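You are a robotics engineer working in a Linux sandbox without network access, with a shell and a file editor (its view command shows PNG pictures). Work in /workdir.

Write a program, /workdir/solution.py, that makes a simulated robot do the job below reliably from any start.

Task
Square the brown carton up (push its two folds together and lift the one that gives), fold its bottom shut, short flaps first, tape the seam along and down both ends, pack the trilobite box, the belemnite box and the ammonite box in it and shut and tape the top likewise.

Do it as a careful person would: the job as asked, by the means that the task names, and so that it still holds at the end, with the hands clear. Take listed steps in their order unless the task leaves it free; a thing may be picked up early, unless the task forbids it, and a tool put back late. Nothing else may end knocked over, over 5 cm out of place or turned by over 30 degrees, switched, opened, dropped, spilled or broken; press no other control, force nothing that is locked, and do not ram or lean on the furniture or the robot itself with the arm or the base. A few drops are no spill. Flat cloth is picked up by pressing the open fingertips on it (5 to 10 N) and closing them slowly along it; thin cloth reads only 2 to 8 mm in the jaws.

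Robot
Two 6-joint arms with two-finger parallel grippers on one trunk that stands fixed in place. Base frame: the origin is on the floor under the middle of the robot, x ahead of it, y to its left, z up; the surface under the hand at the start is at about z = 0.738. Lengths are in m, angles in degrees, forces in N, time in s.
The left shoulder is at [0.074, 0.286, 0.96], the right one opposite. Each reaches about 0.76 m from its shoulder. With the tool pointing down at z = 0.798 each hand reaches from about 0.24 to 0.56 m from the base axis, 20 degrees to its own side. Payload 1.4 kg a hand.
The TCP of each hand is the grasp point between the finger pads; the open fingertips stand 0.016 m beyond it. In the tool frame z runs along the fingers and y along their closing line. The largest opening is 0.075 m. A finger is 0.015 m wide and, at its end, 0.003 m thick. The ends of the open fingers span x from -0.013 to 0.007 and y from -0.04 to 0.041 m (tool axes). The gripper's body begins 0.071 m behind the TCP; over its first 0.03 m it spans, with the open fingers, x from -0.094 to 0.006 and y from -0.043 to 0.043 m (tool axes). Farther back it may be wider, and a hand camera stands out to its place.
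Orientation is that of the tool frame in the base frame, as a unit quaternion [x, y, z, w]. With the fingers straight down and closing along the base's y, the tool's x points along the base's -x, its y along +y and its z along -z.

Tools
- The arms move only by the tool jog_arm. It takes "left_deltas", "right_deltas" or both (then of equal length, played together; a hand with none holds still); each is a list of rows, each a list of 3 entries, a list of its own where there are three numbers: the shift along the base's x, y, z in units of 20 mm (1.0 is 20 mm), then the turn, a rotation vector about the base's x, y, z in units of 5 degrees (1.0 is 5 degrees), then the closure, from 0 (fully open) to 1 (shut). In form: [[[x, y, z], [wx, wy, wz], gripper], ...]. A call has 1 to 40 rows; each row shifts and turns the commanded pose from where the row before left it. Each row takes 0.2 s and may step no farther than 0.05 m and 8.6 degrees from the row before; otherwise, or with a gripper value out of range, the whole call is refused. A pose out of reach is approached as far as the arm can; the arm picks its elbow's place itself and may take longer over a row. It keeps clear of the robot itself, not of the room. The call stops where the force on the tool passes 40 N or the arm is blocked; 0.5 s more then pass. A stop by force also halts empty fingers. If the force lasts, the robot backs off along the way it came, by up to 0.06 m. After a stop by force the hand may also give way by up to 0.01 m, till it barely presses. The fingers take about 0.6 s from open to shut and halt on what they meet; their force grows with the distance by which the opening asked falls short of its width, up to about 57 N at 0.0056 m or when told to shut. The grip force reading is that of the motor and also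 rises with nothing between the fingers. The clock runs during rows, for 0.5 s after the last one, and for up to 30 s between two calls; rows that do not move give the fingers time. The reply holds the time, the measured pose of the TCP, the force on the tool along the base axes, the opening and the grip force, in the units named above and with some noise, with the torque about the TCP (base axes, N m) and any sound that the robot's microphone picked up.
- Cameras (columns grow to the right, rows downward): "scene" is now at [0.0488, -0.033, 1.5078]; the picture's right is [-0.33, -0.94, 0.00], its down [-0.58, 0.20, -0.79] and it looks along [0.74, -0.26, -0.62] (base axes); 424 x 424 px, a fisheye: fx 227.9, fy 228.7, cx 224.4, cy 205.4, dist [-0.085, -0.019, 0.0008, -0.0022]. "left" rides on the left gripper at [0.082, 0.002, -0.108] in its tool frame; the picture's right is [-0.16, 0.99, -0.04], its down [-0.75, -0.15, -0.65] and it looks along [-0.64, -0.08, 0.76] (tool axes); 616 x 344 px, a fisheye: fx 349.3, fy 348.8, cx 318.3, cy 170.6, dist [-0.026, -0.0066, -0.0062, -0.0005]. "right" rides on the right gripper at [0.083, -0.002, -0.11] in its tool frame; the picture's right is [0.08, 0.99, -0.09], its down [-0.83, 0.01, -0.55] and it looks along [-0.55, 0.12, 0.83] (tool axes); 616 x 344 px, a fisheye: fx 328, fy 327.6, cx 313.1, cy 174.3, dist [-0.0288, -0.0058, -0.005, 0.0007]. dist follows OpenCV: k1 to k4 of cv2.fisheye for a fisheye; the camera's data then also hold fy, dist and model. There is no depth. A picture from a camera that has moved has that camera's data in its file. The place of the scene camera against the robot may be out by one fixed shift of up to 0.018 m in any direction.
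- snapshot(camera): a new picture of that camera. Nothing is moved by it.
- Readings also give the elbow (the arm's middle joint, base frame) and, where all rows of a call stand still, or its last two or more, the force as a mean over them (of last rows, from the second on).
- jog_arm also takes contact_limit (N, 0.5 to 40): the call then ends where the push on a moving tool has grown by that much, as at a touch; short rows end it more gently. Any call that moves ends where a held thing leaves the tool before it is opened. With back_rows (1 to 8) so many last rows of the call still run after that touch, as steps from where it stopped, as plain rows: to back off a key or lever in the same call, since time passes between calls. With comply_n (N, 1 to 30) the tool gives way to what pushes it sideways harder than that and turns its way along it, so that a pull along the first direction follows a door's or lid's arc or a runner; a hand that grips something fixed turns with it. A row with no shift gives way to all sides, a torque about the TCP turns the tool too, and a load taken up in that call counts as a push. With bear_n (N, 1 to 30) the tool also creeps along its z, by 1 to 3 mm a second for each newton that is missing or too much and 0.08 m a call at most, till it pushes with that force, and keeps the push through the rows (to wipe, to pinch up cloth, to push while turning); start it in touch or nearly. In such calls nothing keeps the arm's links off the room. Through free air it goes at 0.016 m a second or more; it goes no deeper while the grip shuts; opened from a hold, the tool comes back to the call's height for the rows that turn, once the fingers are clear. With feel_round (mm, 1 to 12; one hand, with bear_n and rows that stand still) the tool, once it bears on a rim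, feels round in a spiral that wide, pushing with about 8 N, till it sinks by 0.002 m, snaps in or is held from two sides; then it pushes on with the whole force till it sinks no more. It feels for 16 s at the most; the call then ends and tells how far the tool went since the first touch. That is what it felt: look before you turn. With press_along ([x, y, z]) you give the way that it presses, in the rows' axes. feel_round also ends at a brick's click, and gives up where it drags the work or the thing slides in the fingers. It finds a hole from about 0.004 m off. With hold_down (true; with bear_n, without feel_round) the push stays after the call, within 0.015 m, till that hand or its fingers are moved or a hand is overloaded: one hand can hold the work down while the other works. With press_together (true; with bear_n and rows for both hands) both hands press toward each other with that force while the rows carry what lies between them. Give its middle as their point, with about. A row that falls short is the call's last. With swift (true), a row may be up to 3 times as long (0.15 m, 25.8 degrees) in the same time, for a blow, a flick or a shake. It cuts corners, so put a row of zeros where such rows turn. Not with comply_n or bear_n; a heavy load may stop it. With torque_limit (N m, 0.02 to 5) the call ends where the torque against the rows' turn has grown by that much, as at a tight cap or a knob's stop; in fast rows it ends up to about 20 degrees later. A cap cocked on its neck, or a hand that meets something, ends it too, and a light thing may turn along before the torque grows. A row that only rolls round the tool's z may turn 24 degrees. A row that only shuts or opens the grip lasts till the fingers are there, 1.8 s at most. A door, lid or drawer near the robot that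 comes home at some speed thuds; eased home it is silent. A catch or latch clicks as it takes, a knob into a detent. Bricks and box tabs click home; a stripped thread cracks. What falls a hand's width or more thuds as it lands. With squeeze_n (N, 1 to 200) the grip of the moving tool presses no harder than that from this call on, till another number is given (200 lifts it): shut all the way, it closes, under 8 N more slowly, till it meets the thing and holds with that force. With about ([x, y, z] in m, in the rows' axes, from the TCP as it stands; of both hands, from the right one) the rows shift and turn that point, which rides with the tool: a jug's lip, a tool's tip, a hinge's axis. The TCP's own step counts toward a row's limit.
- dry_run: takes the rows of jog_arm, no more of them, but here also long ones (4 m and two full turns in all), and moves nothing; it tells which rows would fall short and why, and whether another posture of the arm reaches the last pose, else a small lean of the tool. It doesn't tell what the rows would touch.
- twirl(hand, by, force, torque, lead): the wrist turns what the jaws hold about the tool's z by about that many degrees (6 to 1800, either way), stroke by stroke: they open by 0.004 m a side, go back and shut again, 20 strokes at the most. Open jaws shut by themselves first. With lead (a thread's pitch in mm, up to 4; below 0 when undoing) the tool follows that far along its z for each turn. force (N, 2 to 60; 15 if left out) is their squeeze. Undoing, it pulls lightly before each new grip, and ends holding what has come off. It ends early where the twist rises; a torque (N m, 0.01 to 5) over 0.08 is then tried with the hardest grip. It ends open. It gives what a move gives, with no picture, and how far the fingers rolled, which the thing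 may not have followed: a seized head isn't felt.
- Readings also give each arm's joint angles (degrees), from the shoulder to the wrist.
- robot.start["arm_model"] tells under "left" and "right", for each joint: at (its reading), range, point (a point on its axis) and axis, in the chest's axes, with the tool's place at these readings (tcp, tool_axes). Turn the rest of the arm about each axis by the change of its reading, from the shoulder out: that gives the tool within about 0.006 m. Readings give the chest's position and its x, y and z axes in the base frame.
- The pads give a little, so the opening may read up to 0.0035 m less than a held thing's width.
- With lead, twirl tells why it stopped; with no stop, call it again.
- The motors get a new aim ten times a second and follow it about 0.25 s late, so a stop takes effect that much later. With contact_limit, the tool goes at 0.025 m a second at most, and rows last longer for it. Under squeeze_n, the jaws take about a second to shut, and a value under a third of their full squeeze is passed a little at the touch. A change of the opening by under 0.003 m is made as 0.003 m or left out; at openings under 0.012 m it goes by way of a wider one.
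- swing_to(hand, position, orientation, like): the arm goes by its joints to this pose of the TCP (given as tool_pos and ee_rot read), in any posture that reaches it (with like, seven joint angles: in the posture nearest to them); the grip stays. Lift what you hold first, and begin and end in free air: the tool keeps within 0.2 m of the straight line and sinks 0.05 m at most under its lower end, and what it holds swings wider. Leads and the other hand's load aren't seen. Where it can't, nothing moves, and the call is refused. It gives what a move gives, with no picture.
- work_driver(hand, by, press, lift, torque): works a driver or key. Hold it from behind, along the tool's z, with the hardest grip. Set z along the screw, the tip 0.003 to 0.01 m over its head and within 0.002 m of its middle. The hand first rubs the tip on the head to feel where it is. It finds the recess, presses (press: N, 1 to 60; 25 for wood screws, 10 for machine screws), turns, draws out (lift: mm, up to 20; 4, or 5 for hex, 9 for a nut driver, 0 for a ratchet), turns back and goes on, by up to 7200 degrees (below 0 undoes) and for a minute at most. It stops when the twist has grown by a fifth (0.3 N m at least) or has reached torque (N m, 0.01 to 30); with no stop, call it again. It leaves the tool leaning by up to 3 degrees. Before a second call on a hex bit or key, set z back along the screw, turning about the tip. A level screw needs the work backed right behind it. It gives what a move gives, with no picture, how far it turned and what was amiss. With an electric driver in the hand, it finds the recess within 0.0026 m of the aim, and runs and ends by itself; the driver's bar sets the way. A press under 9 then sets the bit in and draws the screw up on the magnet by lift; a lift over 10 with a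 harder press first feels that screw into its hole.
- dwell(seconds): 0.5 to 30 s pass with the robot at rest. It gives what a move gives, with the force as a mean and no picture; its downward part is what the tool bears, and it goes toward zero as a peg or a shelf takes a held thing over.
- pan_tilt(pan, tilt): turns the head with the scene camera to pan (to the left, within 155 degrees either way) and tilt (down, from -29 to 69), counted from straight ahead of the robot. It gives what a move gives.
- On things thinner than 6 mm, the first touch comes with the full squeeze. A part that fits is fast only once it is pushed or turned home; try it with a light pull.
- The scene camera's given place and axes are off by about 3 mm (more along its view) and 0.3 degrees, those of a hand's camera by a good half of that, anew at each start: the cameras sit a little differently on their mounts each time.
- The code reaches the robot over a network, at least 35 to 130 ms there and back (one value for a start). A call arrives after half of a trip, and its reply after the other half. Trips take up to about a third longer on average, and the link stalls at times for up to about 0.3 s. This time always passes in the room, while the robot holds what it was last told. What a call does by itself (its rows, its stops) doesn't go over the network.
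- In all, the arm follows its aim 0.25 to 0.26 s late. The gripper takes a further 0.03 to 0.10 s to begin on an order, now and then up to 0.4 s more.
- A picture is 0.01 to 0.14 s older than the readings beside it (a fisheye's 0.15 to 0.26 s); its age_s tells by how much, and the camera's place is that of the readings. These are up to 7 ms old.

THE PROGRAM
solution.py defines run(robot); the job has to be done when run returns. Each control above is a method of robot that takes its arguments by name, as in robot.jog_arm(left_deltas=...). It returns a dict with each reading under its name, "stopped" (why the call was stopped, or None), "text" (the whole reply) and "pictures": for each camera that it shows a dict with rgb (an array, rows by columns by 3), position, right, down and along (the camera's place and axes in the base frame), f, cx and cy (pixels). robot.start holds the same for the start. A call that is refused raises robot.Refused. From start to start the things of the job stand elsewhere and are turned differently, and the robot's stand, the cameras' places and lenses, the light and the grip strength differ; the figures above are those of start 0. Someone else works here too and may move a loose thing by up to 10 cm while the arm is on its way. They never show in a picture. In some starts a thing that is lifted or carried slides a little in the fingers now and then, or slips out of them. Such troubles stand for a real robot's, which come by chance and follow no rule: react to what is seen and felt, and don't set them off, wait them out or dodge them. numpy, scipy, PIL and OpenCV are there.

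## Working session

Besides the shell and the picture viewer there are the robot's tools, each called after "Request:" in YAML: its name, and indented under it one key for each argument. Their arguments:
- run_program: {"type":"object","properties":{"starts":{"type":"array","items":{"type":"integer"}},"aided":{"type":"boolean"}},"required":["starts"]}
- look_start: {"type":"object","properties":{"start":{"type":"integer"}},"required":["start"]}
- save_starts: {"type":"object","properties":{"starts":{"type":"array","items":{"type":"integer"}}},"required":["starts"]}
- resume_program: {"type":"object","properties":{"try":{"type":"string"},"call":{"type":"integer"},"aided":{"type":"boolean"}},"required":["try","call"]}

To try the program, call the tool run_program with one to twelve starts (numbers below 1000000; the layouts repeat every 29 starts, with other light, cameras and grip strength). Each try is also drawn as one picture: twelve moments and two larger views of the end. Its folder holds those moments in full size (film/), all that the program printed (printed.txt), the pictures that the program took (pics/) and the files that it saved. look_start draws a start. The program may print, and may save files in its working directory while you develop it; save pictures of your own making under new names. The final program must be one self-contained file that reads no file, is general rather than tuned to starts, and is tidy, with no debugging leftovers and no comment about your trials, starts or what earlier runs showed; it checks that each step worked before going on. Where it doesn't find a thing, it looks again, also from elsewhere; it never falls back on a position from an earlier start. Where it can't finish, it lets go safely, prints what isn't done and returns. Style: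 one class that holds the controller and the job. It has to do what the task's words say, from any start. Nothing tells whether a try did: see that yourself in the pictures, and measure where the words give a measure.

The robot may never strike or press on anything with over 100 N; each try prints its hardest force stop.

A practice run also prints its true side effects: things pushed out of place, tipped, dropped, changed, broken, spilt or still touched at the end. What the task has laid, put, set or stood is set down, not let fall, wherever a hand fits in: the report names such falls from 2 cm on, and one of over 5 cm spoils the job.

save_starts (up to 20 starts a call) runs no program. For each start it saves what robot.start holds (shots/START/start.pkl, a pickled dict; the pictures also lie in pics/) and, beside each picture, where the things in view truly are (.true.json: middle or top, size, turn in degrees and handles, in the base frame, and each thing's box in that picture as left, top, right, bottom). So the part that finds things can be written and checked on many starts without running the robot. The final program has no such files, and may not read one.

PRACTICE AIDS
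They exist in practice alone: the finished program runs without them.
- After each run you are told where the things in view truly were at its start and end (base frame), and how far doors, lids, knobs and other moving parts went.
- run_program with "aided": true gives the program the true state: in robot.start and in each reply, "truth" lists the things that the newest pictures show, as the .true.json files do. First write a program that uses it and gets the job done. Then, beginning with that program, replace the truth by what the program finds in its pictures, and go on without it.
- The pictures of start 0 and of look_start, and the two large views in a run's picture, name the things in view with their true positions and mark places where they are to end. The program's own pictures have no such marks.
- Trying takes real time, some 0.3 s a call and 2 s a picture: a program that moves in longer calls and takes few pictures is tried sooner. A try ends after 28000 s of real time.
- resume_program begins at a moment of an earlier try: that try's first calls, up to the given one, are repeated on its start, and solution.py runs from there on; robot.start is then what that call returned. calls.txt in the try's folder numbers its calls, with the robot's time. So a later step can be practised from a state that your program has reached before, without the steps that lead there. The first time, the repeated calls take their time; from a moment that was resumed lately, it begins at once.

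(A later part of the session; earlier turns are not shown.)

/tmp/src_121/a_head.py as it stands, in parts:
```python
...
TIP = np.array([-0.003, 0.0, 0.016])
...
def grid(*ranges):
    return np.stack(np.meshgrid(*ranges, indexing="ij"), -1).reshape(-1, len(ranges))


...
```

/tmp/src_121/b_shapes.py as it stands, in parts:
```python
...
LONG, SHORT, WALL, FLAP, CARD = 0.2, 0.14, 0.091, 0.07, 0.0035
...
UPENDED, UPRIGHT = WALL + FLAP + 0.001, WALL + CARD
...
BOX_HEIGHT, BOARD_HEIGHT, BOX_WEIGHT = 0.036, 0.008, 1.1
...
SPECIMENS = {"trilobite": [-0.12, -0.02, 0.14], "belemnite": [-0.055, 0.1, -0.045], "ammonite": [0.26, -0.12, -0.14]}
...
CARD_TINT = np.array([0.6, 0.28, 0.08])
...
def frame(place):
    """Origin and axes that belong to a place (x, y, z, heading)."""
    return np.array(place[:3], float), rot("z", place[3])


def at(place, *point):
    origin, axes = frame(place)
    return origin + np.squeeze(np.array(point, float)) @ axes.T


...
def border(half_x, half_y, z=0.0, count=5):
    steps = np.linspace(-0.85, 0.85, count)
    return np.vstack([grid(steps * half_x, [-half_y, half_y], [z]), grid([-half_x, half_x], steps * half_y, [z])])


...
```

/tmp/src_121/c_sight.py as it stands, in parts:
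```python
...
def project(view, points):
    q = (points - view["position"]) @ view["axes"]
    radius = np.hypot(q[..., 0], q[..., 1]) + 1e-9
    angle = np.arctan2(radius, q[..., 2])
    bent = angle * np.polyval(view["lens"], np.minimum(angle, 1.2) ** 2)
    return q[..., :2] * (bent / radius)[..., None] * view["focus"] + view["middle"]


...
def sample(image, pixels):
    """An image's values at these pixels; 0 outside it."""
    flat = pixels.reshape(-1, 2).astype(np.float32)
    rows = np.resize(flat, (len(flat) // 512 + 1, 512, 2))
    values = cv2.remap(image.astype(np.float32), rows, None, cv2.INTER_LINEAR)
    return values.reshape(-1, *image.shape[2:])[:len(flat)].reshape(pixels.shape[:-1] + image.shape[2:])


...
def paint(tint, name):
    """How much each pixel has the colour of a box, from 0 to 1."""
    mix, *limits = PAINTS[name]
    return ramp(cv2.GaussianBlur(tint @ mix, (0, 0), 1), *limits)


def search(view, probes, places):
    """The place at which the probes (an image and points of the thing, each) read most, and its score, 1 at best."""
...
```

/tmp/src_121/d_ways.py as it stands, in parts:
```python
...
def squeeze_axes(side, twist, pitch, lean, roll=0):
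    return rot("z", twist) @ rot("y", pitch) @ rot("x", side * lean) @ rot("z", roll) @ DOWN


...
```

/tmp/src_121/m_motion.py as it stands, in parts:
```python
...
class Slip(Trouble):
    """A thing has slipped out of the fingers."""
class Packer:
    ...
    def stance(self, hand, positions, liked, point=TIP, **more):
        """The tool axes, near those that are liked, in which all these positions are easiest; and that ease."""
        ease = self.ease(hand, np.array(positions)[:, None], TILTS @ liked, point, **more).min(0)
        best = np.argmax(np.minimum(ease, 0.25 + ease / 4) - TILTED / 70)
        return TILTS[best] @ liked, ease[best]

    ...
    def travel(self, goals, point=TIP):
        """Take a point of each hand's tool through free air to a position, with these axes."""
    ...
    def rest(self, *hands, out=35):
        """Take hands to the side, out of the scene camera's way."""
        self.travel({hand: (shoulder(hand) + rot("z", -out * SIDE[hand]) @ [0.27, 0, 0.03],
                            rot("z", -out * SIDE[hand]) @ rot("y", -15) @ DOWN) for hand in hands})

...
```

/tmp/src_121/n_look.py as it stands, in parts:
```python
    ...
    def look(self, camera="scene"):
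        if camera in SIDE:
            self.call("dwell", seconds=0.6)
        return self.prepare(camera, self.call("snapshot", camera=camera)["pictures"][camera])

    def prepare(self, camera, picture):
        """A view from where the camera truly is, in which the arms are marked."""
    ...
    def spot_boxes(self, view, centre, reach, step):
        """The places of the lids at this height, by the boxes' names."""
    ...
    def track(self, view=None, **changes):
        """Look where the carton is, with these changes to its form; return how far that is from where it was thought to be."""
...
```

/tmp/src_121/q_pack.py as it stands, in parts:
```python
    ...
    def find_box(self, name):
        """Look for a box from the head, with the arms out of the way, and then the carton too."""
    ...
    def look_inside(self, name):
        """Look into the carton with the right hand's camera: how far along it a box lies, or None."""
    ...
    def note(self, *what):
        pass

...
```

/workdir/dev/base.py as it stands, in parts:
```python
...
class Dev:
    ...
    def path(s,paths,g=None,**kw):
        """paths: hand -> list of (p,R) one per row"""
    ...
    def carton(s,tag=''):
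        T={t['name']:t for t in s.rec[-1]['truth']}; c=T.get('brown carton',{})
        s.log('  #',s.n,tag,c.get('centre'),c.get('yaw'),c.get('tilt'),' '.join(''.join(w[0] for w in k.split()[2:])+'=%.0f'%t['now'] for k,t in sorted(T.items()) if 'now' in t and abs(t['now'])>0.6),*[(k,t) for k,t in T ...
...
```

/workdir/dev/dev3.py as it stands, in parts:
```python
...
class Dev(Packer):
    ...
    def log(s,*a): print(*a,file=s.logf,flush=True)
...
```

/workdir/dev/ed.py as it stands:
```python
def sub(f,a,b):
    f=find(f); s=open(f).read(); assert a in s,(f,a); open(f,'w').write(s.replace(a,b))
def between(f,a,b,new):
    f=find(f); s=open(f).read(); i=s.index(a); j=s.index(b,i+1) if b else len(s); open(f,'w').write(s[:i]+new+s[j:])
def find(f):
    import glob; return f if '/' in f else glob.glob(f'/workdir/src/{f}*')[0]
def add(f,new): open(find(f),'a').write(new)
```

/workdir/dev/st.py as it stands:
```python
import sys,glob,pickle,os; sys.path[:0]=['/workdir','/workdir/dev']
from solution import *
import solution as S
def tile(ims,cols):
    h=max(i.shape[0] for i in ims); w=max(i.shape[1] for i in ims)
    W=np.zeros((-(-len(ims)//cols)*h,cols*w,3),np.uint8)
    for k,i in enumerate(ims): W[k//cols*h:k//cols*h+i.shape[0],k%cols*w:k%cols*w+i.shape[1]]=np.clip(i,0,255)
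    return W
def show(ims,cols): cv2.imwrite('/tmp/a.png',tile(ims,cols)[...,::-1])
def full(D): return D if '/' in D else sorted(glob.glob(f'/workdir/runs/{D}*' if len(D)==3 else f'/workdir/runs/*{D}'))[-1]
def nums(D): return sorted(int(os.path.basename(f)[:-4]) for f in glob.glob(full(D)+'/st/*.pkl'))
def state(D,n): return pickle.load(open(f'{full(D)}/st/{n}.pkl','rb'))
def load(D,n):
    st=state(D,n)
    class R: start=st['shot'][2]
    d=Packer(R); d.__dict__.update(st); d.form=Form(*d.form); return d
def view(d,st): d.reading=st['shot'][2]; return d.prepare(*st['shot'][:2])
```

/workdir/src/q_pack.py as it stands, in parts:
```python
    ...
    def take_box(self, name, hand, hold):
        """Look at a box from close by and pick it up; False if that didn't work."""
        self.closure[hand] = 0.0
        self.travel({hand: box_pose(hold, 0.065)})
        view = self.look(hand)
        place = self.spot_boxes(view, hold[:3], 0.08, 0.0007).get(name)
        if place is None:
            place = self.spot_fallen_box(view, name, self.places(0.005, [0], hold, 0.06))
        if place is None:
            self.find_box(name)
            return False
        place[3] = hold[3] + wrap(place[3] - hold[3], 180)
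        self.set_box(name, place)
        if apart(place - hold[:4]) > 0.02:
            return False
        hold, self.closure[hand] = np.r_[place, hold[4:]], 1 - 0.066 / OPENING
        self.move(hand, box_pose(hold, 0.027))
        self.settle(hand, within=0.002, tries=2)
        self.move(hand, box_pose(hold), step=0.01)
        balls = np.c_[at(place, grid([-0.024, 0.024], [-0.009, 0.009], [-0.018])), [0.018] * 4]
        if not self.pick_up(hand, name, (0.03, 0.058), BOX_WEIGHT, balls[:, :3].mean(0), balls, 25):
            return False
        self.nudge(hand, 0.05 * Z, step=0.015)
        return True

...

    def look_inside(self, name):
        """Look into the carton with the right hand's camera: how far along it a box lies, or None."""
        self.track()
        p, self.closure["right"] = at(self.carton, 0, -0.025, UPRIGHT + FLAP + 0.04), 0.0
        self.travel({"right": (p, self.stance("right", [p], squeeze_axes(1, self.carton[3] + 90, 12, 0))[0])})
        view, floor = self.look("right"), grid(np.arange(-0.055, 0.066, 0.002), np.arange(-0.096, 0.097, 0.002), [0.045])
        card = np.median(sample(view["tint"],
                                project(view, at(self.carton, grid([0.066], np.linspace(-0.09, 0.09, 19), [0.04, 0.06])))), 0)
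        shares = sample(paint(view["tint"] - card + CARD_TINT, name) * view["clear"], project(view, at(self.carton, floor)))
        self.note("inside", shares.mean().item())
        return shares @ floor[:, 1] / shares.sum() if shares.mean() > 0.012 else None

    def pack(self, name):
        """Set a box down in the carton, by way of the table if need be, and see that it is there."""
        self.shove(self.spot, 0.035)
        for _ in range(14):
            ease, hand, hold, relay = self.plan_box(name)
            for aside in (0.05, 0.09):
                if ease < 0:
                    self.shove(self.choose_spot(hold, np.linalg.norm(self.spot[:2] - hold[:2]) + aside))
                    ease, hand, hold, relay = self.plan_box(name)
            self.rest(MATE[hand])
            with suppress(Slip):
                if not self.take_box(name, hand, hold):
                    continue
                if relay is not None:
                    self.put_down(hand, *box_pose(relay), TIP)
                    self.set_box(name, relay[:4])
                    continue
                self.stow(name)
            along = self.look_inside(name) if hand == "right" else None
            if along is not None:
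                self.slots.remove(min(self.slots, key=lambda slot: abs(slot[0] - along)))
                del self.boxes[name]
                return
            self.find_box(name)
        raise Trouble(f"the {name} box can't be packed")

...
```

```bash
cd /workdir && grep -n "inside" -B2 runs/122_start500018/log.txt | cut -c1-160; cat runs/121_start500018/pics/343_right.json | head -c 900; echo; ls runs/121_start500018/pics | grep 343; sed -n 25,45p src/b_shapes.py; grep -n "def track" -A42 src/n_look.py; grep -n "def spot_boxes" -A28 src/n_look.py;  grep -n "def spot_fallen_box" -A22 src/n_look.py
```

```text
369-  # 308 scene 
370-  seen [414,-278] 11 moved 1  q0.94 
371:309 t569 travel<look_inside r [417,-301,941] e[-2,1,-1] w75 q[13,17,93,70,103,-83] 
372-  # 311 right 
373:  note inside 0.026
--
425-  # 361 scene 
426-  seen [414,-278] 11 moved 1  q0.93 
427:362 t648 travel<look_inside r [419,-299,941] e[0,3,-2] w75 q[13,17,92,70,103,-84] 
428-  # 364 right 
429:  note inside 0.0862
--
471-  # 404 scene 
472-  seen [414,-278] 11 moved 0  q0.93 
473:405 t713 travel<look_inside r [415,-301,941] e[-4,2,-1] w75 q[13,17,93,70,103,-83] 
474-  # 407 right 
475:  note inside 0.111
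{"position": [0.4108, -0.3533, 1.0856], "right": [-0.9979, -0.0603, 0.0205], "down": [-0.0427, 0.8717, 0.488], "along": [-0.0473, 0.4862, -0.8725], "f": 356.8, "cx": 308.7, "cy": 178.1, "fy": 356.4, "dist": [-0.044, -0.018, -0.0066, -0.0005], "model": "fisheye", "age_s": 0.181}
343_right.json
343_right.png
BOARD = [(0.007 * Z, np.eye(3), np.array([0.062, 0.14, 0.007]))]
TABLE = [(np.array([0.65, -0.2, -0.05]), np.eye(3), np.array([0.5, 1, 0.05]))]
# A box's place is the middle of its lid.
BOX_HEIGHT, BOARD_HEIGHT, BOX_WEIGHT = 0.036, 0.008, 1.1
BOX = [(-BOX_HEIGHT / 2 * Z, np.eye(3), np.array([0.04, 0.025, BOX_HEIGHT / 2]))]
BOX_RESTS = np.array([[0.04, 0.025, 0.018], [0.04, 0.018, 0.025], [0.025, 0.018, 0.04]])
# The tints of the lids against their labels; and the mixes of tints against the felt that tell their paints, with their ranges.
SPECIMENS = {"trilobite": [-0.12, -0.02, 0.14], "belemnite": [-0.055, 0.1, -0.045], "ammonite": [0.26, -0.12, -0.14]}
PAINTS = {"trilobite": ([-1, 0, 1], 0.1, 0.3), "belemnite": ([-0.47, 1.03, -0.47], 0.04, 0.1),
          "ammonite": ([0.65, -1, 0.35], 0.2, 0.34)}
CARD_TINT = np.array([0.6, 0.28, 0.08])


def gun_shape(place, face, parts=GUN):
    turn, height = RESTS[face]
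    return placed(place, [(turn @ centre + height * Z, turn @ axes, half) for centre, axes, half in parts])


def frame(place):
    """Origin and axes that belong to a place (x, y, z, heading)."""
    return np.array(place[:3], float), rot("z", place[3])
294:    def track(self, view=None, **changes):
295-        """Look where the carton is, with these changes to its form; return how far that is from where it was thought to be."""
296-        before, view = self.carton, view or self.look()
297-        self.set_carton(before, **changes)
298-        place, form, quality = self.match(view, before, self.form)
299-        for turn in (-30, 30, -60, 60) if apart(place - before) > 0.025 and quality < 0.88 else ():
300-            other = self.match(view, np.r_[place[:3], before[3] + turn], self.form)
301-            if other[2] > quality + 0.06:
302-                place, form, quality = other
303-        if quality > 0.45:
304-            self.set_carton(place, skew=form.skew)
305-        return apart(self.carton - before)
306-
307-    def is_open(self, view):
308-        """Whether one looks into the standing carton, which is darker deep inside than card that faces up."""
309-        mouth = at(self.carton, grid([-0.05, -0.04, -0.03], np.linspace(-0.07, 0.07, 9), [self.form.rim + FLAP]))
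310-        return np.median(sample(view["tint"], project(view, mouth))) < self.light - 0.42
311-
312-    def stripe(self, view, line):
313-        """How much the carton differs in tint from the card on either side, at those points of a line that are in view."""
314-        pixels = project(view, at(self.carton, line + grid([-0.006, 0.006, -0.048, -0.04, 0.04, 0.048], [0], [0])[:, None]))
315-        middle, *sides = sample(cv2.blur(view["tint"], (3, 3)), pixels).reshape(3, 2, -1, 3).mean(1)
316-        seen = sample(view["clear"], pixels).reshape(3, 2, -1).min(1) > 0.5
317-        return np.where(seen[1:], np.linalg.norm(middle - sides, axis=-1), np.inf).min(0)[seen[0] & seen[1:].any(0)]
318-
319-    def room(self, places, outline, *skip):
320-        """How far an outline at these places stays from the other things, and how far within the felt."""
321-        points = at_all(places, outline)
322-        boxes = [box for name, own in self.obstacles.items() if name not in ("table", *skip) for box in own]
323-        outer, inner = (np.array([box_distance(points, (centre, axes, half * [1, 1, k])) for centre, axes, half in boxes])
324-                        for k in (1, 20))
325-        return np.where(outer < 0, inner, outer).min((0, 2)), on_map(self.felt + 1, points).min(1) - 1
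149:    def spot_boxes(self, view, centre, reach, step):
150-        """The places of the lids at this height, by the boxes' names."""
151-        found, best = {}, {name: 0.45 * np.linalg.norm(colour) for name, colour in SPECIMENS.items()}
152-        for place, tint in labels(view, centre, reach, step):
153-            likeness = {name: tint @ unit(colour) for name, colour in SPECIMENS.items()}
154-            name = max(likeness, key=likeness.get)
155-            if likeness[name] > max(best[name], 0.7 * np.linalg.norm(tint)):
156-                found[name], best[name] = place, likeness[name]
157-        return found
158-
159-    def spot_fallen_box(self, view, name, places):
160-        """The place of a box on whichever face, by its colour and as if it stood upright; or None."""
161-        colour = paint(view["tint"], name)
162-        size = int(0.035 * view["focus"][0] / np.linalg.norm(places.mean(0)[:3] - view["position"]))
163-        colour = cv2.morphologyEx(cv2.morphologyEx(colour, cv2.MORPH_OPEN, np.ones((3, 3))),
164-                                  cv2.MORPH_CLOSE, np.ones((size | 1,) * 2))
165-        places = places[self.room(places, np.array([0.02 * Z]), name, "board")[0] > 0.005]
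166-        start = search(view, [(colour, ring(0.025 * Z, 0.02)), (colour, ring(0.025 * Z, 0.008))], places)[0]
167-        start[2] += BOARD_HEIGHT * (box_distance(start[:3] + 0.005 * Z, self.obstacles["board"][0]) < 0)
168-        weights, guesses = (2 * colour - 1) * view["clear"], []
169-        for shape in ([(half * Z, np.eye(3), half)] for half in BOX_RESTS):
170-            for turn in (0, 60, 120):
171-                place = fit(view, weights, lambda p: placed(p, shape), start + [0, 0, 0, turn], [0.008, 0.008, 0, 16])[0]
172-                guesses.append((weights[silhouette(view, placed(place, shape)) > 0], place + [0, 0, BOX_HEIGHT, 0]))
173-        covered, place = max(guesses, key=lambda guess: guess[0].sum())
174-        self.note("fallen", place, covered.mean())
175-        return place if covered.sum() > 0.3 * covered.size else None
176-
177-    def vantages(self, hand, target, count):
159:    def spot_fallen_box(self, view, name, places):
160-        """The place of a box on whichever face, by its colour and as if it stood upright; or None."""
161-        colour = paint(view["tint"], name)
162-        size = int(0.035 * view["focus"][0] / np.linalg.norm(places.mean(0)[:3] - view["position"]))
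163-        colour = cv2.morphologyEx(cv2.morphologyEx(colour, cv2.MORPH_OPEN, np.ones((3, 3))),
164-                                  cv2.MORPH_CLOSE, np.ones((size | 1,) * 2))
165-        places = places[self.room(places, np.array([0.02 * Z]), name, "board")[0] > 0.005]
166-        start = search(view, [(colour, ring(0.025 * Z, 0.02)), (colour, ring(0.025 * Z, 0.008))], places)[0]
167-        start[2] += BOARD_HEIGHT * (box_distance(start[:3] + 0.005 * Z, self.obstacles["board"][0]) < 0)
168-        weights, guesses = (2 * colour - 1) * view["clear"], []
169-        for shape in ([(half * Z, np.eye(3), half)] for half in BOX_RESTS):
170-            for turn in (0, 60, 120):
171-                place = fit(view, weights, lambda p: placed(p, shape), start + [0, 0, 0, turn], [0.008, 0.008, 0, 16])[0]
172-                guesses.append((weights[silhouette(view, placed(place, shape)) > 0], place + [0, 0, BOX_HEIGHT, 0]))
173-        covered, place = max(guesses, key=lambda guess: guess[0].sum())
174-        self.note("fallen", place, covered.mean())
175-        return place if covered.sum() > 0.3 * covered.size else None
176-
177-    def vantages(self, hand, target, count):
178-        """Poses, as unlike as may be, from which a hand's camera overlooks a target."""
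179-        for steep, near in ((0.72, 0.32), (0.64, 0.35), (0.56, 0.38), (0.48, 0.44), (0.4, 0.55)):
180-            stances = np.vstack([STANCES[STANCES @ GAZE @ Z < -steep]] * 2)
181-            poses = target - stances @ CAMERA - stances @ GAZE * np.repeat([near, near + 0.09], len(stances) // 2)[:, None]
```

```bash
cd /workdir && cat > /tmp/ins.py <<'E'
from st import *
import json,re
D='/workdir/runs/122_start500018'
d=load(D,311); st=state(D,311)
v0=view(d,st)
pic=json.load(open('/workdir/runs/121_start500018/pics/343_right.json')); pic['rgb']=cv2.imread('/workdir/runs/121_start500018/pics/343_right.png')[...,::-1]
pic2=dict(st['shot'][1]); pic2['rgb']=pic['rgb']
v1=d.prepare('right',pic2)
I=[]
for v in (v0,v1):
    px=project(v, at(d.carton, grid([0.066], np.linspace(-0.09, 0.09, 19), [0.04, 0.06])))
    s=sample(v['tint'],px); card=np.median(s,0); print(card, v['green'])
    floor=grid(np.arange(-0.055, 0.066, 0.002), np.arange(-0.096, 0.097, 0.002), [0.045])
    m=paint(v['tint']-card+CARD_TINT,'trilobite')*v['clear']
    print(sample(m,project(v,at(d.carton,floor))).mean(), sample(paint(v['tint'],'trilobite')*v['clear'],project(v,at(d.carton,floor))).mean())
    im=np.ascontiguousarray(np.clip(v['rgb']*1.5,0,255)); im[v['clear']<0.5]*=0.5
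    for p in px: cv2.circle(im,tuple(int(x) for x in p),2,(255,255,0),-1)
    for p in project(v,at(d.carton,border(0.06,0.096,0.045,12))): cv2.circle(im,tuple(int(x) for x in p),1,(0,255,0),-1)
    I+=[im,np.dstack([m*255]*3)]
show(I,2)
E
dev/py /tmp/ins.py; grep -n "def squeeze_axes" -A8 src/*.py;  grep -n "def stance" -A14 src/*.py; grep -n "^SLOTS\|^UPRIGHT\|FLAP.*=\|^LENGTH" src/*.py | head
```

```text
[ 0.22891128 -0.05464951 -0.22603402] [3.8774395 4.030812  3.9337077]
0.026044153 0.03582666
[ 0.3383241   0.         -0.11857526] [3.8952813 4.058964  3.9357524]
0.027511628 0.039181408
src/d_ways.py:40:def squeeze_axes(side, twist, pitch, lean, roll=0):
src/d_ways.py-41-    return rot("z", twist) @ rot("y", pitch) @ rot("x", side * lean) @ rot("z", roll) @ DOWN
src/d_ways.py-42-
src/d_ways.py-43-
src/d_ways.py-44-def least(places, cost):
src/d_ways.py-45-    return places[np.argmin(cost)]
src/d_ways.py-46-
src/d_ways.py-47-
src/d_ways.py-48-def lack(value, wanted):
src/m_motion.py:118:    def stance(self, hand, positions, liked, point=TIP, **more):
src/m_motion.py-119-        """The tool axes, near those that are liked, in which all these positions are easiest; and that ease."""
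src/m_motion.py-120-        ease = self.ease(hand, np.array(positions)[:, None], TILTS @ liked, point, **more).min(0)
src/m_motion.py-121-        best = np.argmax(np.minimum(ease, 0.25 + ease / 4) - TILTED / 70)
src/m_motion.py-122-        return TILTS[best] @ liked, ease[best]
src/m_motion.py-123-
src/m_motion.py-124-    def reachable(self, hand, p, axes, point):
src/m_motion.py-125-        """The axes, tilted no more than need be, with which a point of the tool gets to a position."""
src/m_motion.py-126-        for _ in range(25):
src/m_motion.py-127-            if self.margin(hand, p, axes, point) > 1.5:
src/m_motion.py-128-                break
src/m_motion.py-129-            axes = least(NUDGES @ axes, -self.margin(hand, p, NUDGES @ axes, point))
src/m_motion.py-130-        return axes
src/m_motion.py-131-
src/m_motion.py-132-    def wanted_joints(self, hand, aim):
src/b_shapes.py:2:LONG, SHORT, WALL, FLAP, CARD = 0.2, 0.14, 0.091, 0.07, 0.0035
src/d_ways.py:32:SLOTS = (-0.055, -20), (0.055, 20), (0, 0)
src/p_tape.py:4:    def on_flap(self, face, angle, radius=FLAP, out=CARD):
```

View /tmp/a.png

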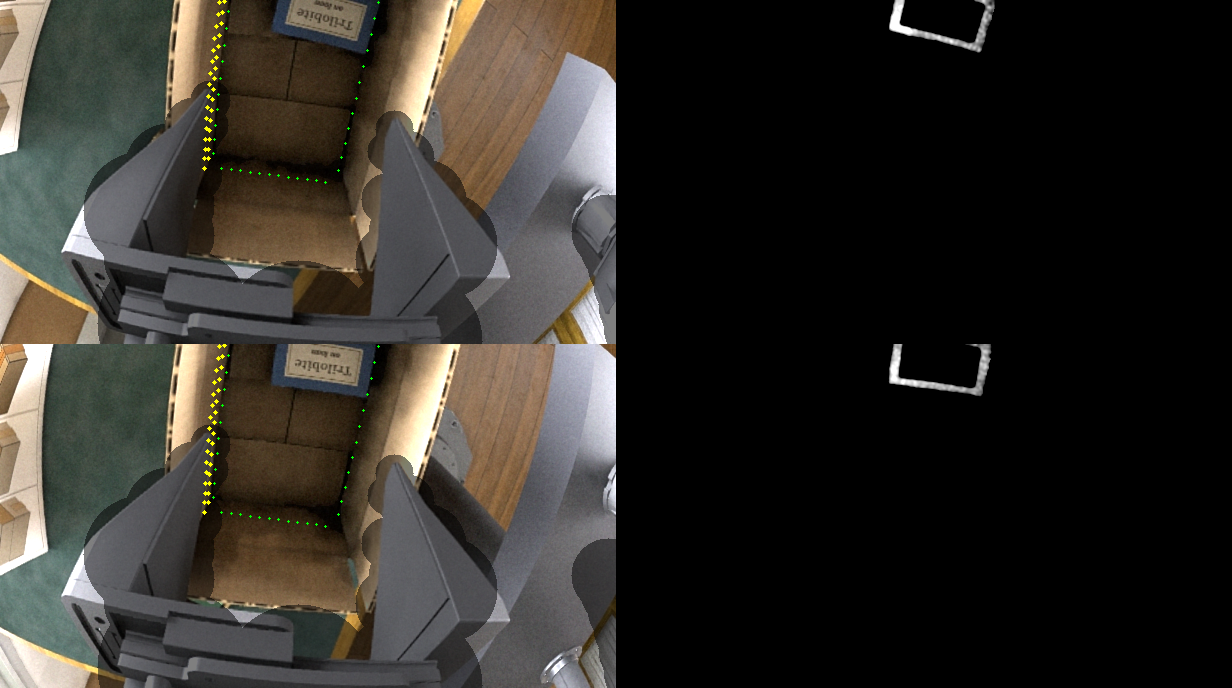

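```bash
cd /workdir && grep -n "^class" -A2 src/*.py; grep -n "def border" -A6 src/*.py; grep -n "def rest" -A12 src/m_motion.py; grep -n "def travel" -A32 src/m_motion.py; cat > /tmp/ins2.py <<'E'
from st import *
import re
from multiprocessing import Pool
cases=[]
for f in sorted(glob.glob('/workdir/runs/*/log.txt')):
    L=open(f).read().split('\n'); k=0
    for i,l in enumerate(L):
        if 'note inside' in l:
            n=int(re.search(r'# (\d+)',L[i-1])[1]); D=f[:-8]
            if os.path.exists(f'{D}/st/{n}.pkl'): cases.append((D,n,float(l.split()[-1])))
def one(c):
    D,n,old=c
    try: d=load(D,n); v=view(d,state(D,n))
    except Exception as e: return None
    floor=grid(np.arange(-0.055, 0.066, 0.002), np.arange(-0.096, 0.097, 0.002), [0.045])
    out=[]
    px=project(v,at(d.carton,border(0.066,0.096,0.06,15)))
    seen=sample(v['clear'],px)>0.99
    card=np.median([CARD_TINT,*sample(v['tint'],px)[seen]],0)
    for name in SPECIMENS: out.append(sample(paint(v['tint']-card+CARD_TINT,name)*v['clear'],project(v,at(d.carton,floor))).mean())
    vis=sample(v['clear'],project(v,at(d.carton,floor)))
    rows=project(v,at(d.carton,np.array([[0,-.096,.045],[0,.096,.045]])))[:,1]
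    return D[14:],n,4-len(d.boxes),old,out,seen.sum(),vis[floor[:,1]<-.03].mean(),vis[floor[:,1]>.03].mean(),rows
R=[r for r in Pool(8).map(one,cases) if r]
print(len(R))
for j,name in enumerate(SPECIMENS):
    pos=sorted((round(float(r[4][j]),3),r[0],r[1]) for r in R if r[2]>j); neg=sorted((round(float(r[4][j]),4),r[0],r[1]) for r in R if r[2]<=j)
    print(name,'pos',pos[:4],'neg',neg[-3:])
print('seen',min(r[5] for r in R),'near vis',np.percentile([r[6] for r in R],[0,10,50]),'far vis',np.percentile([r[7] for r in R],[0,10,50]))
print(np.percentile([r[8] for r in R],[0,10,50,90,100],axis=0))
E
dev/py /tmp/ins2.py
```

```text
src/m_motion.py:1:class Trouble(Exception):
src/m_motion.py-2-    """A step could not be done."""
src/m_motion.py-3-
--
src/m_motion.py:5:class Slip(Trouble):
src/m_motion.py-6-    """A thing has slipped out of the fingers."""
src/m_motion.py-7-
--
src/m_motion.py:9:class Packer:
src/m_motion.py-10-    def __init__(self, robot):
src/m_motion.py-11-        self.robot = robot
src/b_shapes.py:139:def border(half_x, half_y, z=0.0, count=5):
src/b_shapes.py-140-    steps = np.linspace(-0.85, 0.85, count)
src/b_shapes.py-141-    return np.vstack([grid(steps * half_x, [-half_y, half_y], [z]), grid([-half_x, half_x], steps * half_y, [z])])
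src/b_shapes.py-142-
src/b_shapes.py-143-
src/b_shapes.py-144-def apart(change):
src/b_shapes.py-145-    """About how far a thing's corners move with this change of its place."""
243:    def rest(self, *hands, out=35):
244-        """Take hands to the side, out of the scene camera's way."""
245-        self.travel({hand: (shoulder(hand) + rot("z", -out * SIDE[hand]) @ [0.27, 0, 0.03],
246-                            rot("z", -out * SIDE[hand]) @ rot("y", -15) @ DOWN) for hand in hands})
247-
248-    def jaws(self, hand, opening, **options):
249-        self.closure[hand] = float(np.clip(1 - opening / OPENING, 0, 1))
250-        self.play({hand: [self.aim[hand]]}, **options)
251-
252-    def miss(self, hand, point=TIP):
253-        return self.pose(hand, point)[0] - self.aimed(hand, point)[0]
254-
255-    def settle(self, *hands, point=TIP, within=0.0015, tries=3):
229:    def travel(self, goals, point=TIP):
230-        """Take a point of each hand's tool through free air to a position, with these axes."""
231-        goals = {hand: (p, self.reachable(hand, p, axes, point)) for hand, (p, axes) in goals.items()}
232-        for within in (0.018, 0.03, 0.03):
233-            paths = {hand: self.route(hand, p - axes @ point, axes, len(goals) == 1 and self.aim[MATE[hand]])
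234-                     for hand, (p, axes) in goals.items()}
235-            if self.play(paths) and all(np.linalg.norm(self.miss(hand)) < within for hand in goals):
236-                return
237-            for hand in goals:
238-                self.recover(hand)
239-                self.nudge(hand, 0.04 * Z)
240-        self.barred += goals.values()
241-        raise Trouble("the arm's way is blocked")
242-
243-    def rest(self, *hands, out=35):
244-        """Take hands to the side, out of the scene camera's way."""
245-        self.travel({hand: (shoulder(hand) + rot("z", -out * SIDE[hand]) @ [0.27, 0, 0.03],
246-                            rot("z", -out * SIDE[hand]) @ rot("y", -15) @ DOWN) for hand in hands})
247-
248-    def jaws(self, hand, opening, **options):
249-        self.closure[hand] = float(np.clip(1 - opening / OPENING, 0, 1))
250-        self.play({hand: [self.aim[hand]]}, **options)
251-
252-    def miss(self, hand, point=TIP):
253-        return self.pose(hand, point)[0] - self.aimed(hand, point)[0]
254-
255-    def settle(self, *hands, point=TIP, within=0.0015, tries=3):
256-        """Work off what friction leaves between aim and pose, in free air."""
257-        for _ in range(tries):
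258-            late = [hand for hand in hands if np.linalg.norm(self.miss(hand, point)) > within]
259-            if not late:
260-                return
261-            for hand in late:
99
trilobite pos [(0.0, '103_start2054', 267), (0.014, '106_start2919', 371), (0.015, '106_start2907', 352), (0.017, '106_start2919', 328)] neg []
belemnite pos [(0.0, '103_start2054', 331), (0.0, '103_start2054', 368), (0.0, '103_start2054', 389), (0.051, '111_start2917', 322)] neg [(0.0512, '111_start2928', 283), (0.0516, '111_start2922', 323), (0.0705, '107_start2903', 318)]
ammonite pos [(0.0, '103_start2054', 447), (0.0, '103_start2054', 483), (0.072, '111_start2925', 350), (0.073, '107_start2913', 386)] neg [(0.0113, '111_start2923', 379), (0.0137, '111_start2923', 337), (0.0215, '111_start2927', 339)]
seen 29 near vis [0.55213428 0.64766122 0.83084315] far vis [0.6131103  0.75951689 0.91276902]
[[-30.17239561  32.75452117]
 [-19.6560636  175.0758689 ]
 [  5.27802155 196.73550932]
 [ 30.87266192 227.37559965]
 [ 42.06661837 252.98887585]]
```

```bash
cd /workdir && cat > /tmp/ins3.py <<'E'
from st import *
I=[]
for D,n in (('103_start2054',331),('106_start2919',371),('106_start2907',352),('107_start2903',318),('111_start2922',323),('111_start2927',339)):
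    D='/workdir/runs/'+D; d=load(D,n); v=view(d,state(D,n))
    px=project(v,at(d.carton,border(0.066,0.096,0.06,15))); seen=sample(v['clear'],px)>0.99
    card=np.median([CARD_TINT,*sample(v['tint'],px)[seen]],0)
    old=np.median(sample(v['tint'],project(v, at(d.carton, grid([0.066], np.linspace(-0.09, 0.09, 19), [0.04, 0.06])))),0)
    print(D[14:],list(d.boxes),(card-card[1]).round(2),(old-old[1]).round(2))
    im=np.ascontiguousarray(np.clip(v['rgb']*1.3,0,255))
    for p in px[seen]: cv2.circle(im,tuple(int(x) for x in p),1,(255,255,0),-1)
    m=np.dstack([paint(v['tint']-card+CARD_TINT,k)*v['clear']*255 for k in list(SPECIMENS)[::-1]])
    I+=[np.vstack([im[:260,200:410],m[:260,200:410]])]
show(I,6)
E
dev/py /tmp/ins3.py
```

```text
103_start2054 ['ammonite', 'belemnite'] [ 0.39  0.   -0.24] [ 0.41  0.   -0.25]
106_start2919 ['ammonite'] [ 0.27  0.   -0.19] [ 0.34  0.   -0.29]
106_start2907 ['ammonite'] [ 0.38  0.   -0.13] [ 0.42  0.   -0.19]
107_start2903 ['trilobite', 'ammonite', 'belemnite'] [ 0.32  0.   -0.22] [ 0.25  0.   -0.16]
111_start2922 ['ammonite', 'trilobite', 'belemnite'] [ 0.21  0.   -0.15] [ 0.23  0.   -0.25]
111_start2927 ['ammonite', 'belemnite'] [ 0.45  0.   -0.47] [ 0.49  0.   -0.4 ]
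```

View /tmp/a.png

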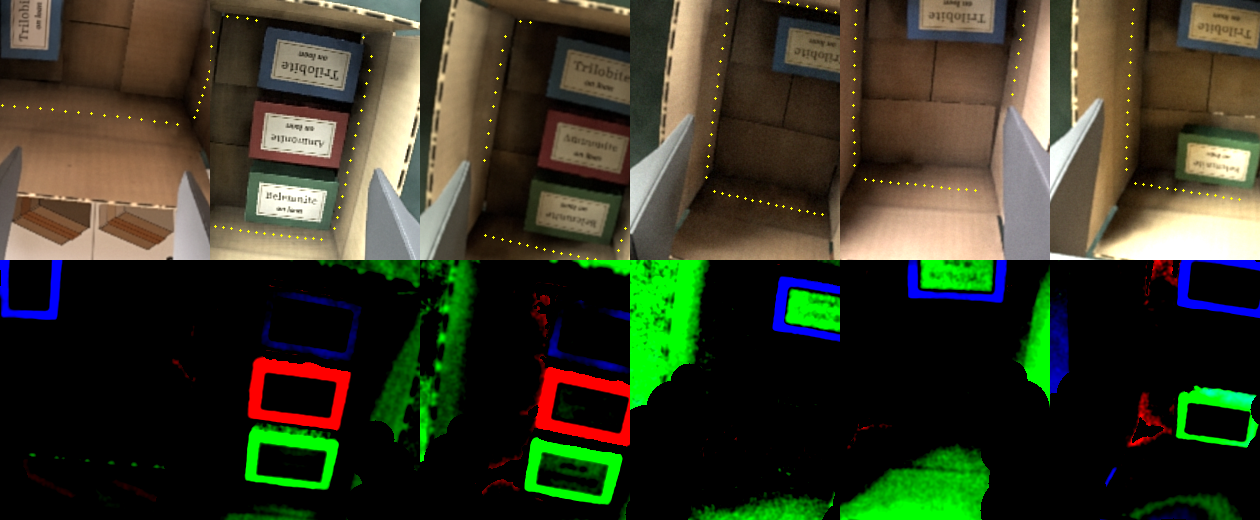

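```bash
cd /workdir && grep -n "^def labels" -A34 src/c_sight.py; cat > /tmp/ins4.py <<'E'
from st import *
import re
from multiprocessing import Pool
cases=[]
for f in sorted(glob.glob('/workdir/runs/*/log.txt')):
    if '103_' in f: continue
    L=open(f).read().split('\n')
    for i,l in enumerate(L):
        if 'note inside' in l:
            n=int(re.search(r'# (\d+)',L[i-1])[1]); D=f[:-8]
            if os.path.exists(f'{D}/st/{n}.pkl'): cases.append((D,n))
def one(c):
    D,n=c
    d=load(D,n); v=view(d,state(D,n))
    found=d.spot_boxes(v,at(d.carton,0,0,2*CARD+BOX_HEIGHT),0.12,0.0007)
    return dict(D=D[14:],n=n,k=4-len(d.boxes),found=list(found),carton=d.carton,view={k:v[k] for k in ('rgb','position','axes','focus','middle','lens','clear','tint')})
R=Pool(8).map(one,cases); pickle.dump(R,open('/tmp/ins.pkl','wb'))
for j,name in enumerate(SPECIMENS):
    print(name,'pos',np.mean([name in r['found'] for r in R if r['k']>j]),'neg',np.sum([name in r['found'] for r in R if r['k']<=j]))
# chroma scatter
W=np.zeros((3,400,400),np.float32)
for r in R:
    v=r['view']; t=np.log(cv2.GaussianBlur(v['rgb'],(0,0),1.2)+2)
    floor=grid(np.arange(-0.055, 0.066, 0.002), np.arange(-0.096, 0.097, 0.002), [0.045]); px=project(v,at(r['carton'],floor)); s=sample(t,px)[sample(v['clear'],px)>.99]
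    pw=project(v,at(r['carton'],border(0.066,0.096,0.06,15))); w=sample(t,pw)[sample(v['clear'],pw)>.99]
    M=np.array([[-1,0,1],[-.5,1,-.5]]).T
    c=s@M-np.median(w@M,0)
    W[r['k']-1]+=np.histogram2d(-c[:,1],c[:,0],400,[[-.5,.5],[-.5,1.8]])[0]
im=[np.dstack([np.log1p(w)/np.log1p(W.max())*400]*3) for w in W]
for i in im:
    for x in (0,.5,1,1.5): i[:,int((x+.5)/2.3*400),0]+=90
    for y in (-.2,-.1,0,.1,.2): i[int((y+.5)*400),:,0]+=90
show(im,3)
E
dev/py /tmp/ins4.py
```

```text
178:def labels(view, centre, reach, step):
179-    """The white labels that lie at the height of this centre and near it: each one's place and the tint of its frame."""
180-    span = np.arange(-reach, reach, step)
181-    pixels = project(view, centre + grid(span, span, [0])).reshape(len(span), -1, 2)
182-    light = sample(view["rgb"].min(-1), pixels)
183-    closing = np.ones((int(0.007 / step) | 1,) * 2)
184-    white = cv2.morphologyEx(light, cv2.MORPH_CLOSE, closing)
185-    white = cv2.morphologyEx(white, cv2.MORPH_OPEN, cv2.getStructuringElement(cv2.MORPH_ELLIPSE, (int(0.012 / step) | 1,) * 2))
186-    white = (white > 0.76 * spread(white, int(0.024 / step) | 1)) & (white > 90)
187-    found = []
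188-    for contour in cv2.findContours(white.astype(np.uint8), cv2.RETR_LIST, cv2.CHAIN_APPROX_NONE)[0]:
189-        m = cv2.moments(contour)
190-        if m["m00"] * step ** 2 < 0.0008:
191-            continue
192-        spreads, ways = np.linalg.eigh(np.array([[m["mu02"], m["mu11"]], [m["mu11"], m["mu20"]]]) / m["m00"])
193-        width, length = (np.sqrt(12 * spreads) + 1) * step
194-        if 0.045 < length < 0.08 and 1.3 < length / width < 2.6 and m["m00"] > 0.9 * 12 * np.sqrt(spreads.prod()):
195-            middle = centre + np.array([m["m01"], m["m10"], 0]) / m["m00"] * step - [reach, reach, 0]
196-            place = np.r_[middle, wrap(heading(ways[:, 1]), 180)]
197-            lid, label = (np.median(sample(view["rgb"] + 8, project(view, at(place, border(length / 2 + d, width / 2 + d)))), 0)
198-                          for d in (0.006, -0.005))
199-            found.append((place, np.log(lid / label) - np.log(lid / label).mean()))
200-    return found
201-
202-
trilobite pos 0.1111111111111111 neg 0.0
belemnite pos 0.43333333333333335 neg 0
ammonite pos 0.43333333333333335 neg 0
```

View /tmp/a.png

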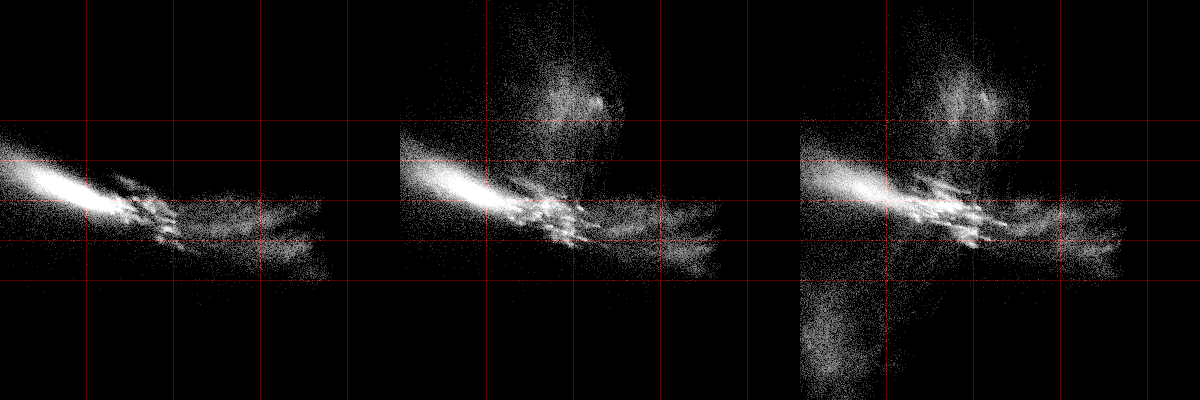

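```bash
cd /workdir && cat > /tmp/ins5.py <<'E'
from st import *
R=pickle.load(open('/tmp/ins.pkl','rb'))
r=dict([r for r in R if r['D'].startswith('122') and r['k']==1][0]); r['view']=dict(r['view'],rgb=cv2.imread('/workdir/runs/121_start500018/pics/343_right.png')[...,::-1].astype(np.float32)); r['D']='fail'; R.append(r)
floor=grid(np.arange(-0.055, 0.066, 0.002), np.arange(-0.096, 0.097, 0.002), [0.045])
for SH in ({"trilobite": [-0.65,-1.3,1.95], "belemnite": [-3.4,5.9,-2.5], "ammonite": [3.25,-5,1.75]},{"trilobite": [-0.7,-1.4,2.1], "belemnite": [-3.5,5.7,-2.2], "ammonite": [3,-4.6,1.6]}):
  for r in R:
    v=r['view']; t=np.log(cv2.GaussianBlur(v['rgb'],(0,0),1.5)+2)
    px=project(v,at(r['carton'],floor)); pw=project(v,at(r['carton'],border(0.066,0.096,0.06,15)))
    s=sample(t,px)-np.median(sample(t,pw)[sample(v['clear'],pw)>.99],0)
    r['o']=[((s@SH[k]>1)&(sample(v['clear'],px)>.99)).mean() for k in SPECIMENS]
  for j,name in enumerate(SPECIMENS):
    pos=sorted(round(float(r['o'][j]),3) for r in R if r['k']>j); neg=sorted(round(float(r['o'][j]),4) for r in R if r['k']<=j)
    print(name,'pos',pos[:5],pos[len(pos)//2],'neg',neg[-4:])
  print(R[-1]['o'])
E
dev/py /tmp/ins5.py
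```

```text
trilobite pos [0.018, 0.026, 0.032, 0.038, 0.038] 0.07 neg []
belemnite pos [0.051, 0.051, 0.055, 0.059, 0.06] 0.086 neg [0.0, 0.0002, 0.0007, 0.0245]
ammonite pos [0.057, 0.062, 0.07, 0.072, 0.077] 0.084 neg [0.0, 0.0002, 0.0003, 0.0005]
[np.float64(0.06371472029744803), np.float64(0.0), np.float64(0.0)]
trilobite pos [0.036, 0.04, 0.04, 0.04, 0.048] 0.074 neg []
belemnite pos [0.051, 0.053, 0.056, 0.059, 0.06] 0.088 neg [0.0, 0.0, 0.0, 0.0088]
ammonite pos [0.055, 0.061, 0.069, 0.069, 0.076] 0.082 neg [0.0, 0.0002, 0.0002, 0.0003]
[np.float64(0.06523576136555687), np.float64(0.0), np.float64(0.0)]
```

```bash
cd /workdir && dev/py - <<'E'
from ed import *
sub('b_','CARD_TINT = np.array([0.6, 0.28, 0.08])\n','''# Inside the carton, the mixes of tints against its walls that pass 1 for these paints alone.
SHADED = {"trilobite": [-0.7, -1.4, 2.1], "belemnite": [-3.5, 5.7, -2.2], "ammonite": [3, -4.6, 1.6]}
''')
between('q_','    def look_inside','    def pack','''    def look_inside(self, name):
        """Look into the carton with the right hand's camera, from several angles: how far along it a box lies, or None."""
        self.track()
        floor, self.closure["right"] = grid(np.arange(-0.055, 0.066, 0.002), np.arange(-0.096, 0.097, 0.002), [0.045]), 0.0
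        for along, pitch in ((-0.035, 14), (-0.05, 24), (0, 8)):
            p = at(self.carton, 0, along, UPRIGHT + FLAP + 0.04)
            self.travel({"right": (p, self.stance("right", [p], squeeze_axes(1, self.carton[3] + 90, pitch, 0))[0])})
            view = self.look("right")
            image = np.dstack([np.log(cv2.GaussianBlur(view["rgb"], (0, 0), 1.5) + 2), view["clear"]])
            inside, walls = (sample(image, project(view, at(self.carton, spots)))
                             for spots in (floor, border(0.066, 0.096, 0.06, 15)))
            card = np.median(walls[walls[:, 3] > walls[:, 3].max() - 0.01], 0)
            painted = ((inside - card)[:, :3] @ SHADED[name] > 1) & (inside[:, 3] > 0.99)
            self.note("inside", painted.mean().item())
            if painted.mean() > 0.018:
                return floor[painted, 1].mean()
        return None

''')
sub('q_','''        if place is None:
            self.find_box(name)
            return False
''','''        if place is None:
            raise Slip(f"the {name} box is gone")
''')
sub('q_','''            along = self.look_inside(name) if hand == "right" else None
''','''            if hand == "left":
                self.rest(hand)
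            along = self.look_inside(name)
''')
sub('m_','"""A thing has slipped out of the fingers."""','"""A thing has slipped out of the fingers, or is gone from its place."""')
E
cat > /tmp/rows.py <<'E'
from st import *
R=pickle.load(open('/tmp/ins.pkl','rb'))
for along,pitch in ((-0.025,12),(-0.035,14),(-0.035,8),(-0.04,12),(-0.05,24),(0,8)):
  rows=[]
  for r in R[::3]:
    d=load('/workdir/runs/'+r['D'],r['n']); v=view(d,state('/workdir/runs/'+r['D'],r['n']))
    p=at(d.carton,0,along,UPRIGHT+FLAP+0.04); ax=d.stance('right',[p],squeeze_axes(1,d.carton[3]+90,pitch,0))[0]
    v['position']=p-ax@TIP+ax@v['mount'][0]; v['axes']=ax@v['mount'][1]
    rows.append(np.r_[project(v,at(d.carton,np.array([[0,-.096,.045],[0,.096,.045]])))[:,1],1000*((v['position']-d.carton[:3])@frame(d.carton)[1])])
  print(along,pitch,np.percentile(rows,[0,50,100],axis=0).round().T.tolist())
E
dev/re; dev/py /tmp/rows.py
```

```text
-0.025 12 [[-29.0, 2.0, 39.0], [175.0, 198.0, 249.0], [-15.0, 2.0, 13.0], [-104.0, -79.0, -74.0], [338.0, 345.0, 349.0]]
-0.035 14 [[-11.0, 22.0, 58.0], [191.0, 215.0, 265.0], [-15.0, 0.0, 13.0], [-92.0, -84.0, -79.0], [343.0, 347.0, 351.0]]
-0.035 8 [[-30.0, 3.0, 38.0], [169.0, 195.0, 243.0], [-15.0, -1.0, 13.0], [-107.0, -98.0, -93.0], [337.0, 341.0, 346.0]]
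-0.04 12 [[-12.0, 21.0, 57.0], [188.0, 212.0, 262.0], [-15.0, 2.0, 13.0], [-102.0, -94.0, -89.0], [341.0, 345.0, 349.0]]
-0.05 24 [[38.0, 70.0, 108.0], [235.0, 265.0, 314.0], [-27.0, -0.0, 13.0], [-83.0, -73.0, -68.0], [349.0, 353.0, 358.0]]
0 8 [[-87.0, -35.0, -3.0], [123.0, 166.0, 212.0], [-15.0, -8.0, 13.0], [-89.0, -63.0, -59.0], [330.0, 341.0, 346.0]]
```

```bash
cd /workdir && grep -n "take_box" src/*.py | cut -c1-120; sed -i 's/(-0.05, 24), (0, 8))/(-0.05, 24), (-0.01, 10))/' src/q_pack.py; cat > dev/ends.py <<'E'
"""ends.py RUN: the last film frames"""
import sys,glob,cv2,numpy as np
I=[]
for D in sorted(glob.glob(f'/workdir/runs/{sys.argv[1]}_*')):
    im=cv2.imread(sorted(glob.glob(D+'/film/*.png'))[-1]); h,w=im.shape[:2]
    im=cv2.resize(im[int(.25*h):int(.85*h),int(.2*w):int(.8*w)],(400,300),interpolation=cv2.INTER_AREA)
    cv2.putText(im,D[-6:],(4,16),0,.5,(0,255,255),1); I.append(im)
while len(I)%4: I.append(0*I[0])
cv2.imwrite('/tmp/a.png',np.vstack([np.hstack(I[i:i+4]) for i in range(0,len(I),4)])); print(h,w)
E
python3 dev/ends.py 121
```

```text
src/q_pack.py:68:    def take_box(self, name, hand, hold):
src/q_pack.py:150:                if not self.take_box(name, hand, hold):
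400 640
```

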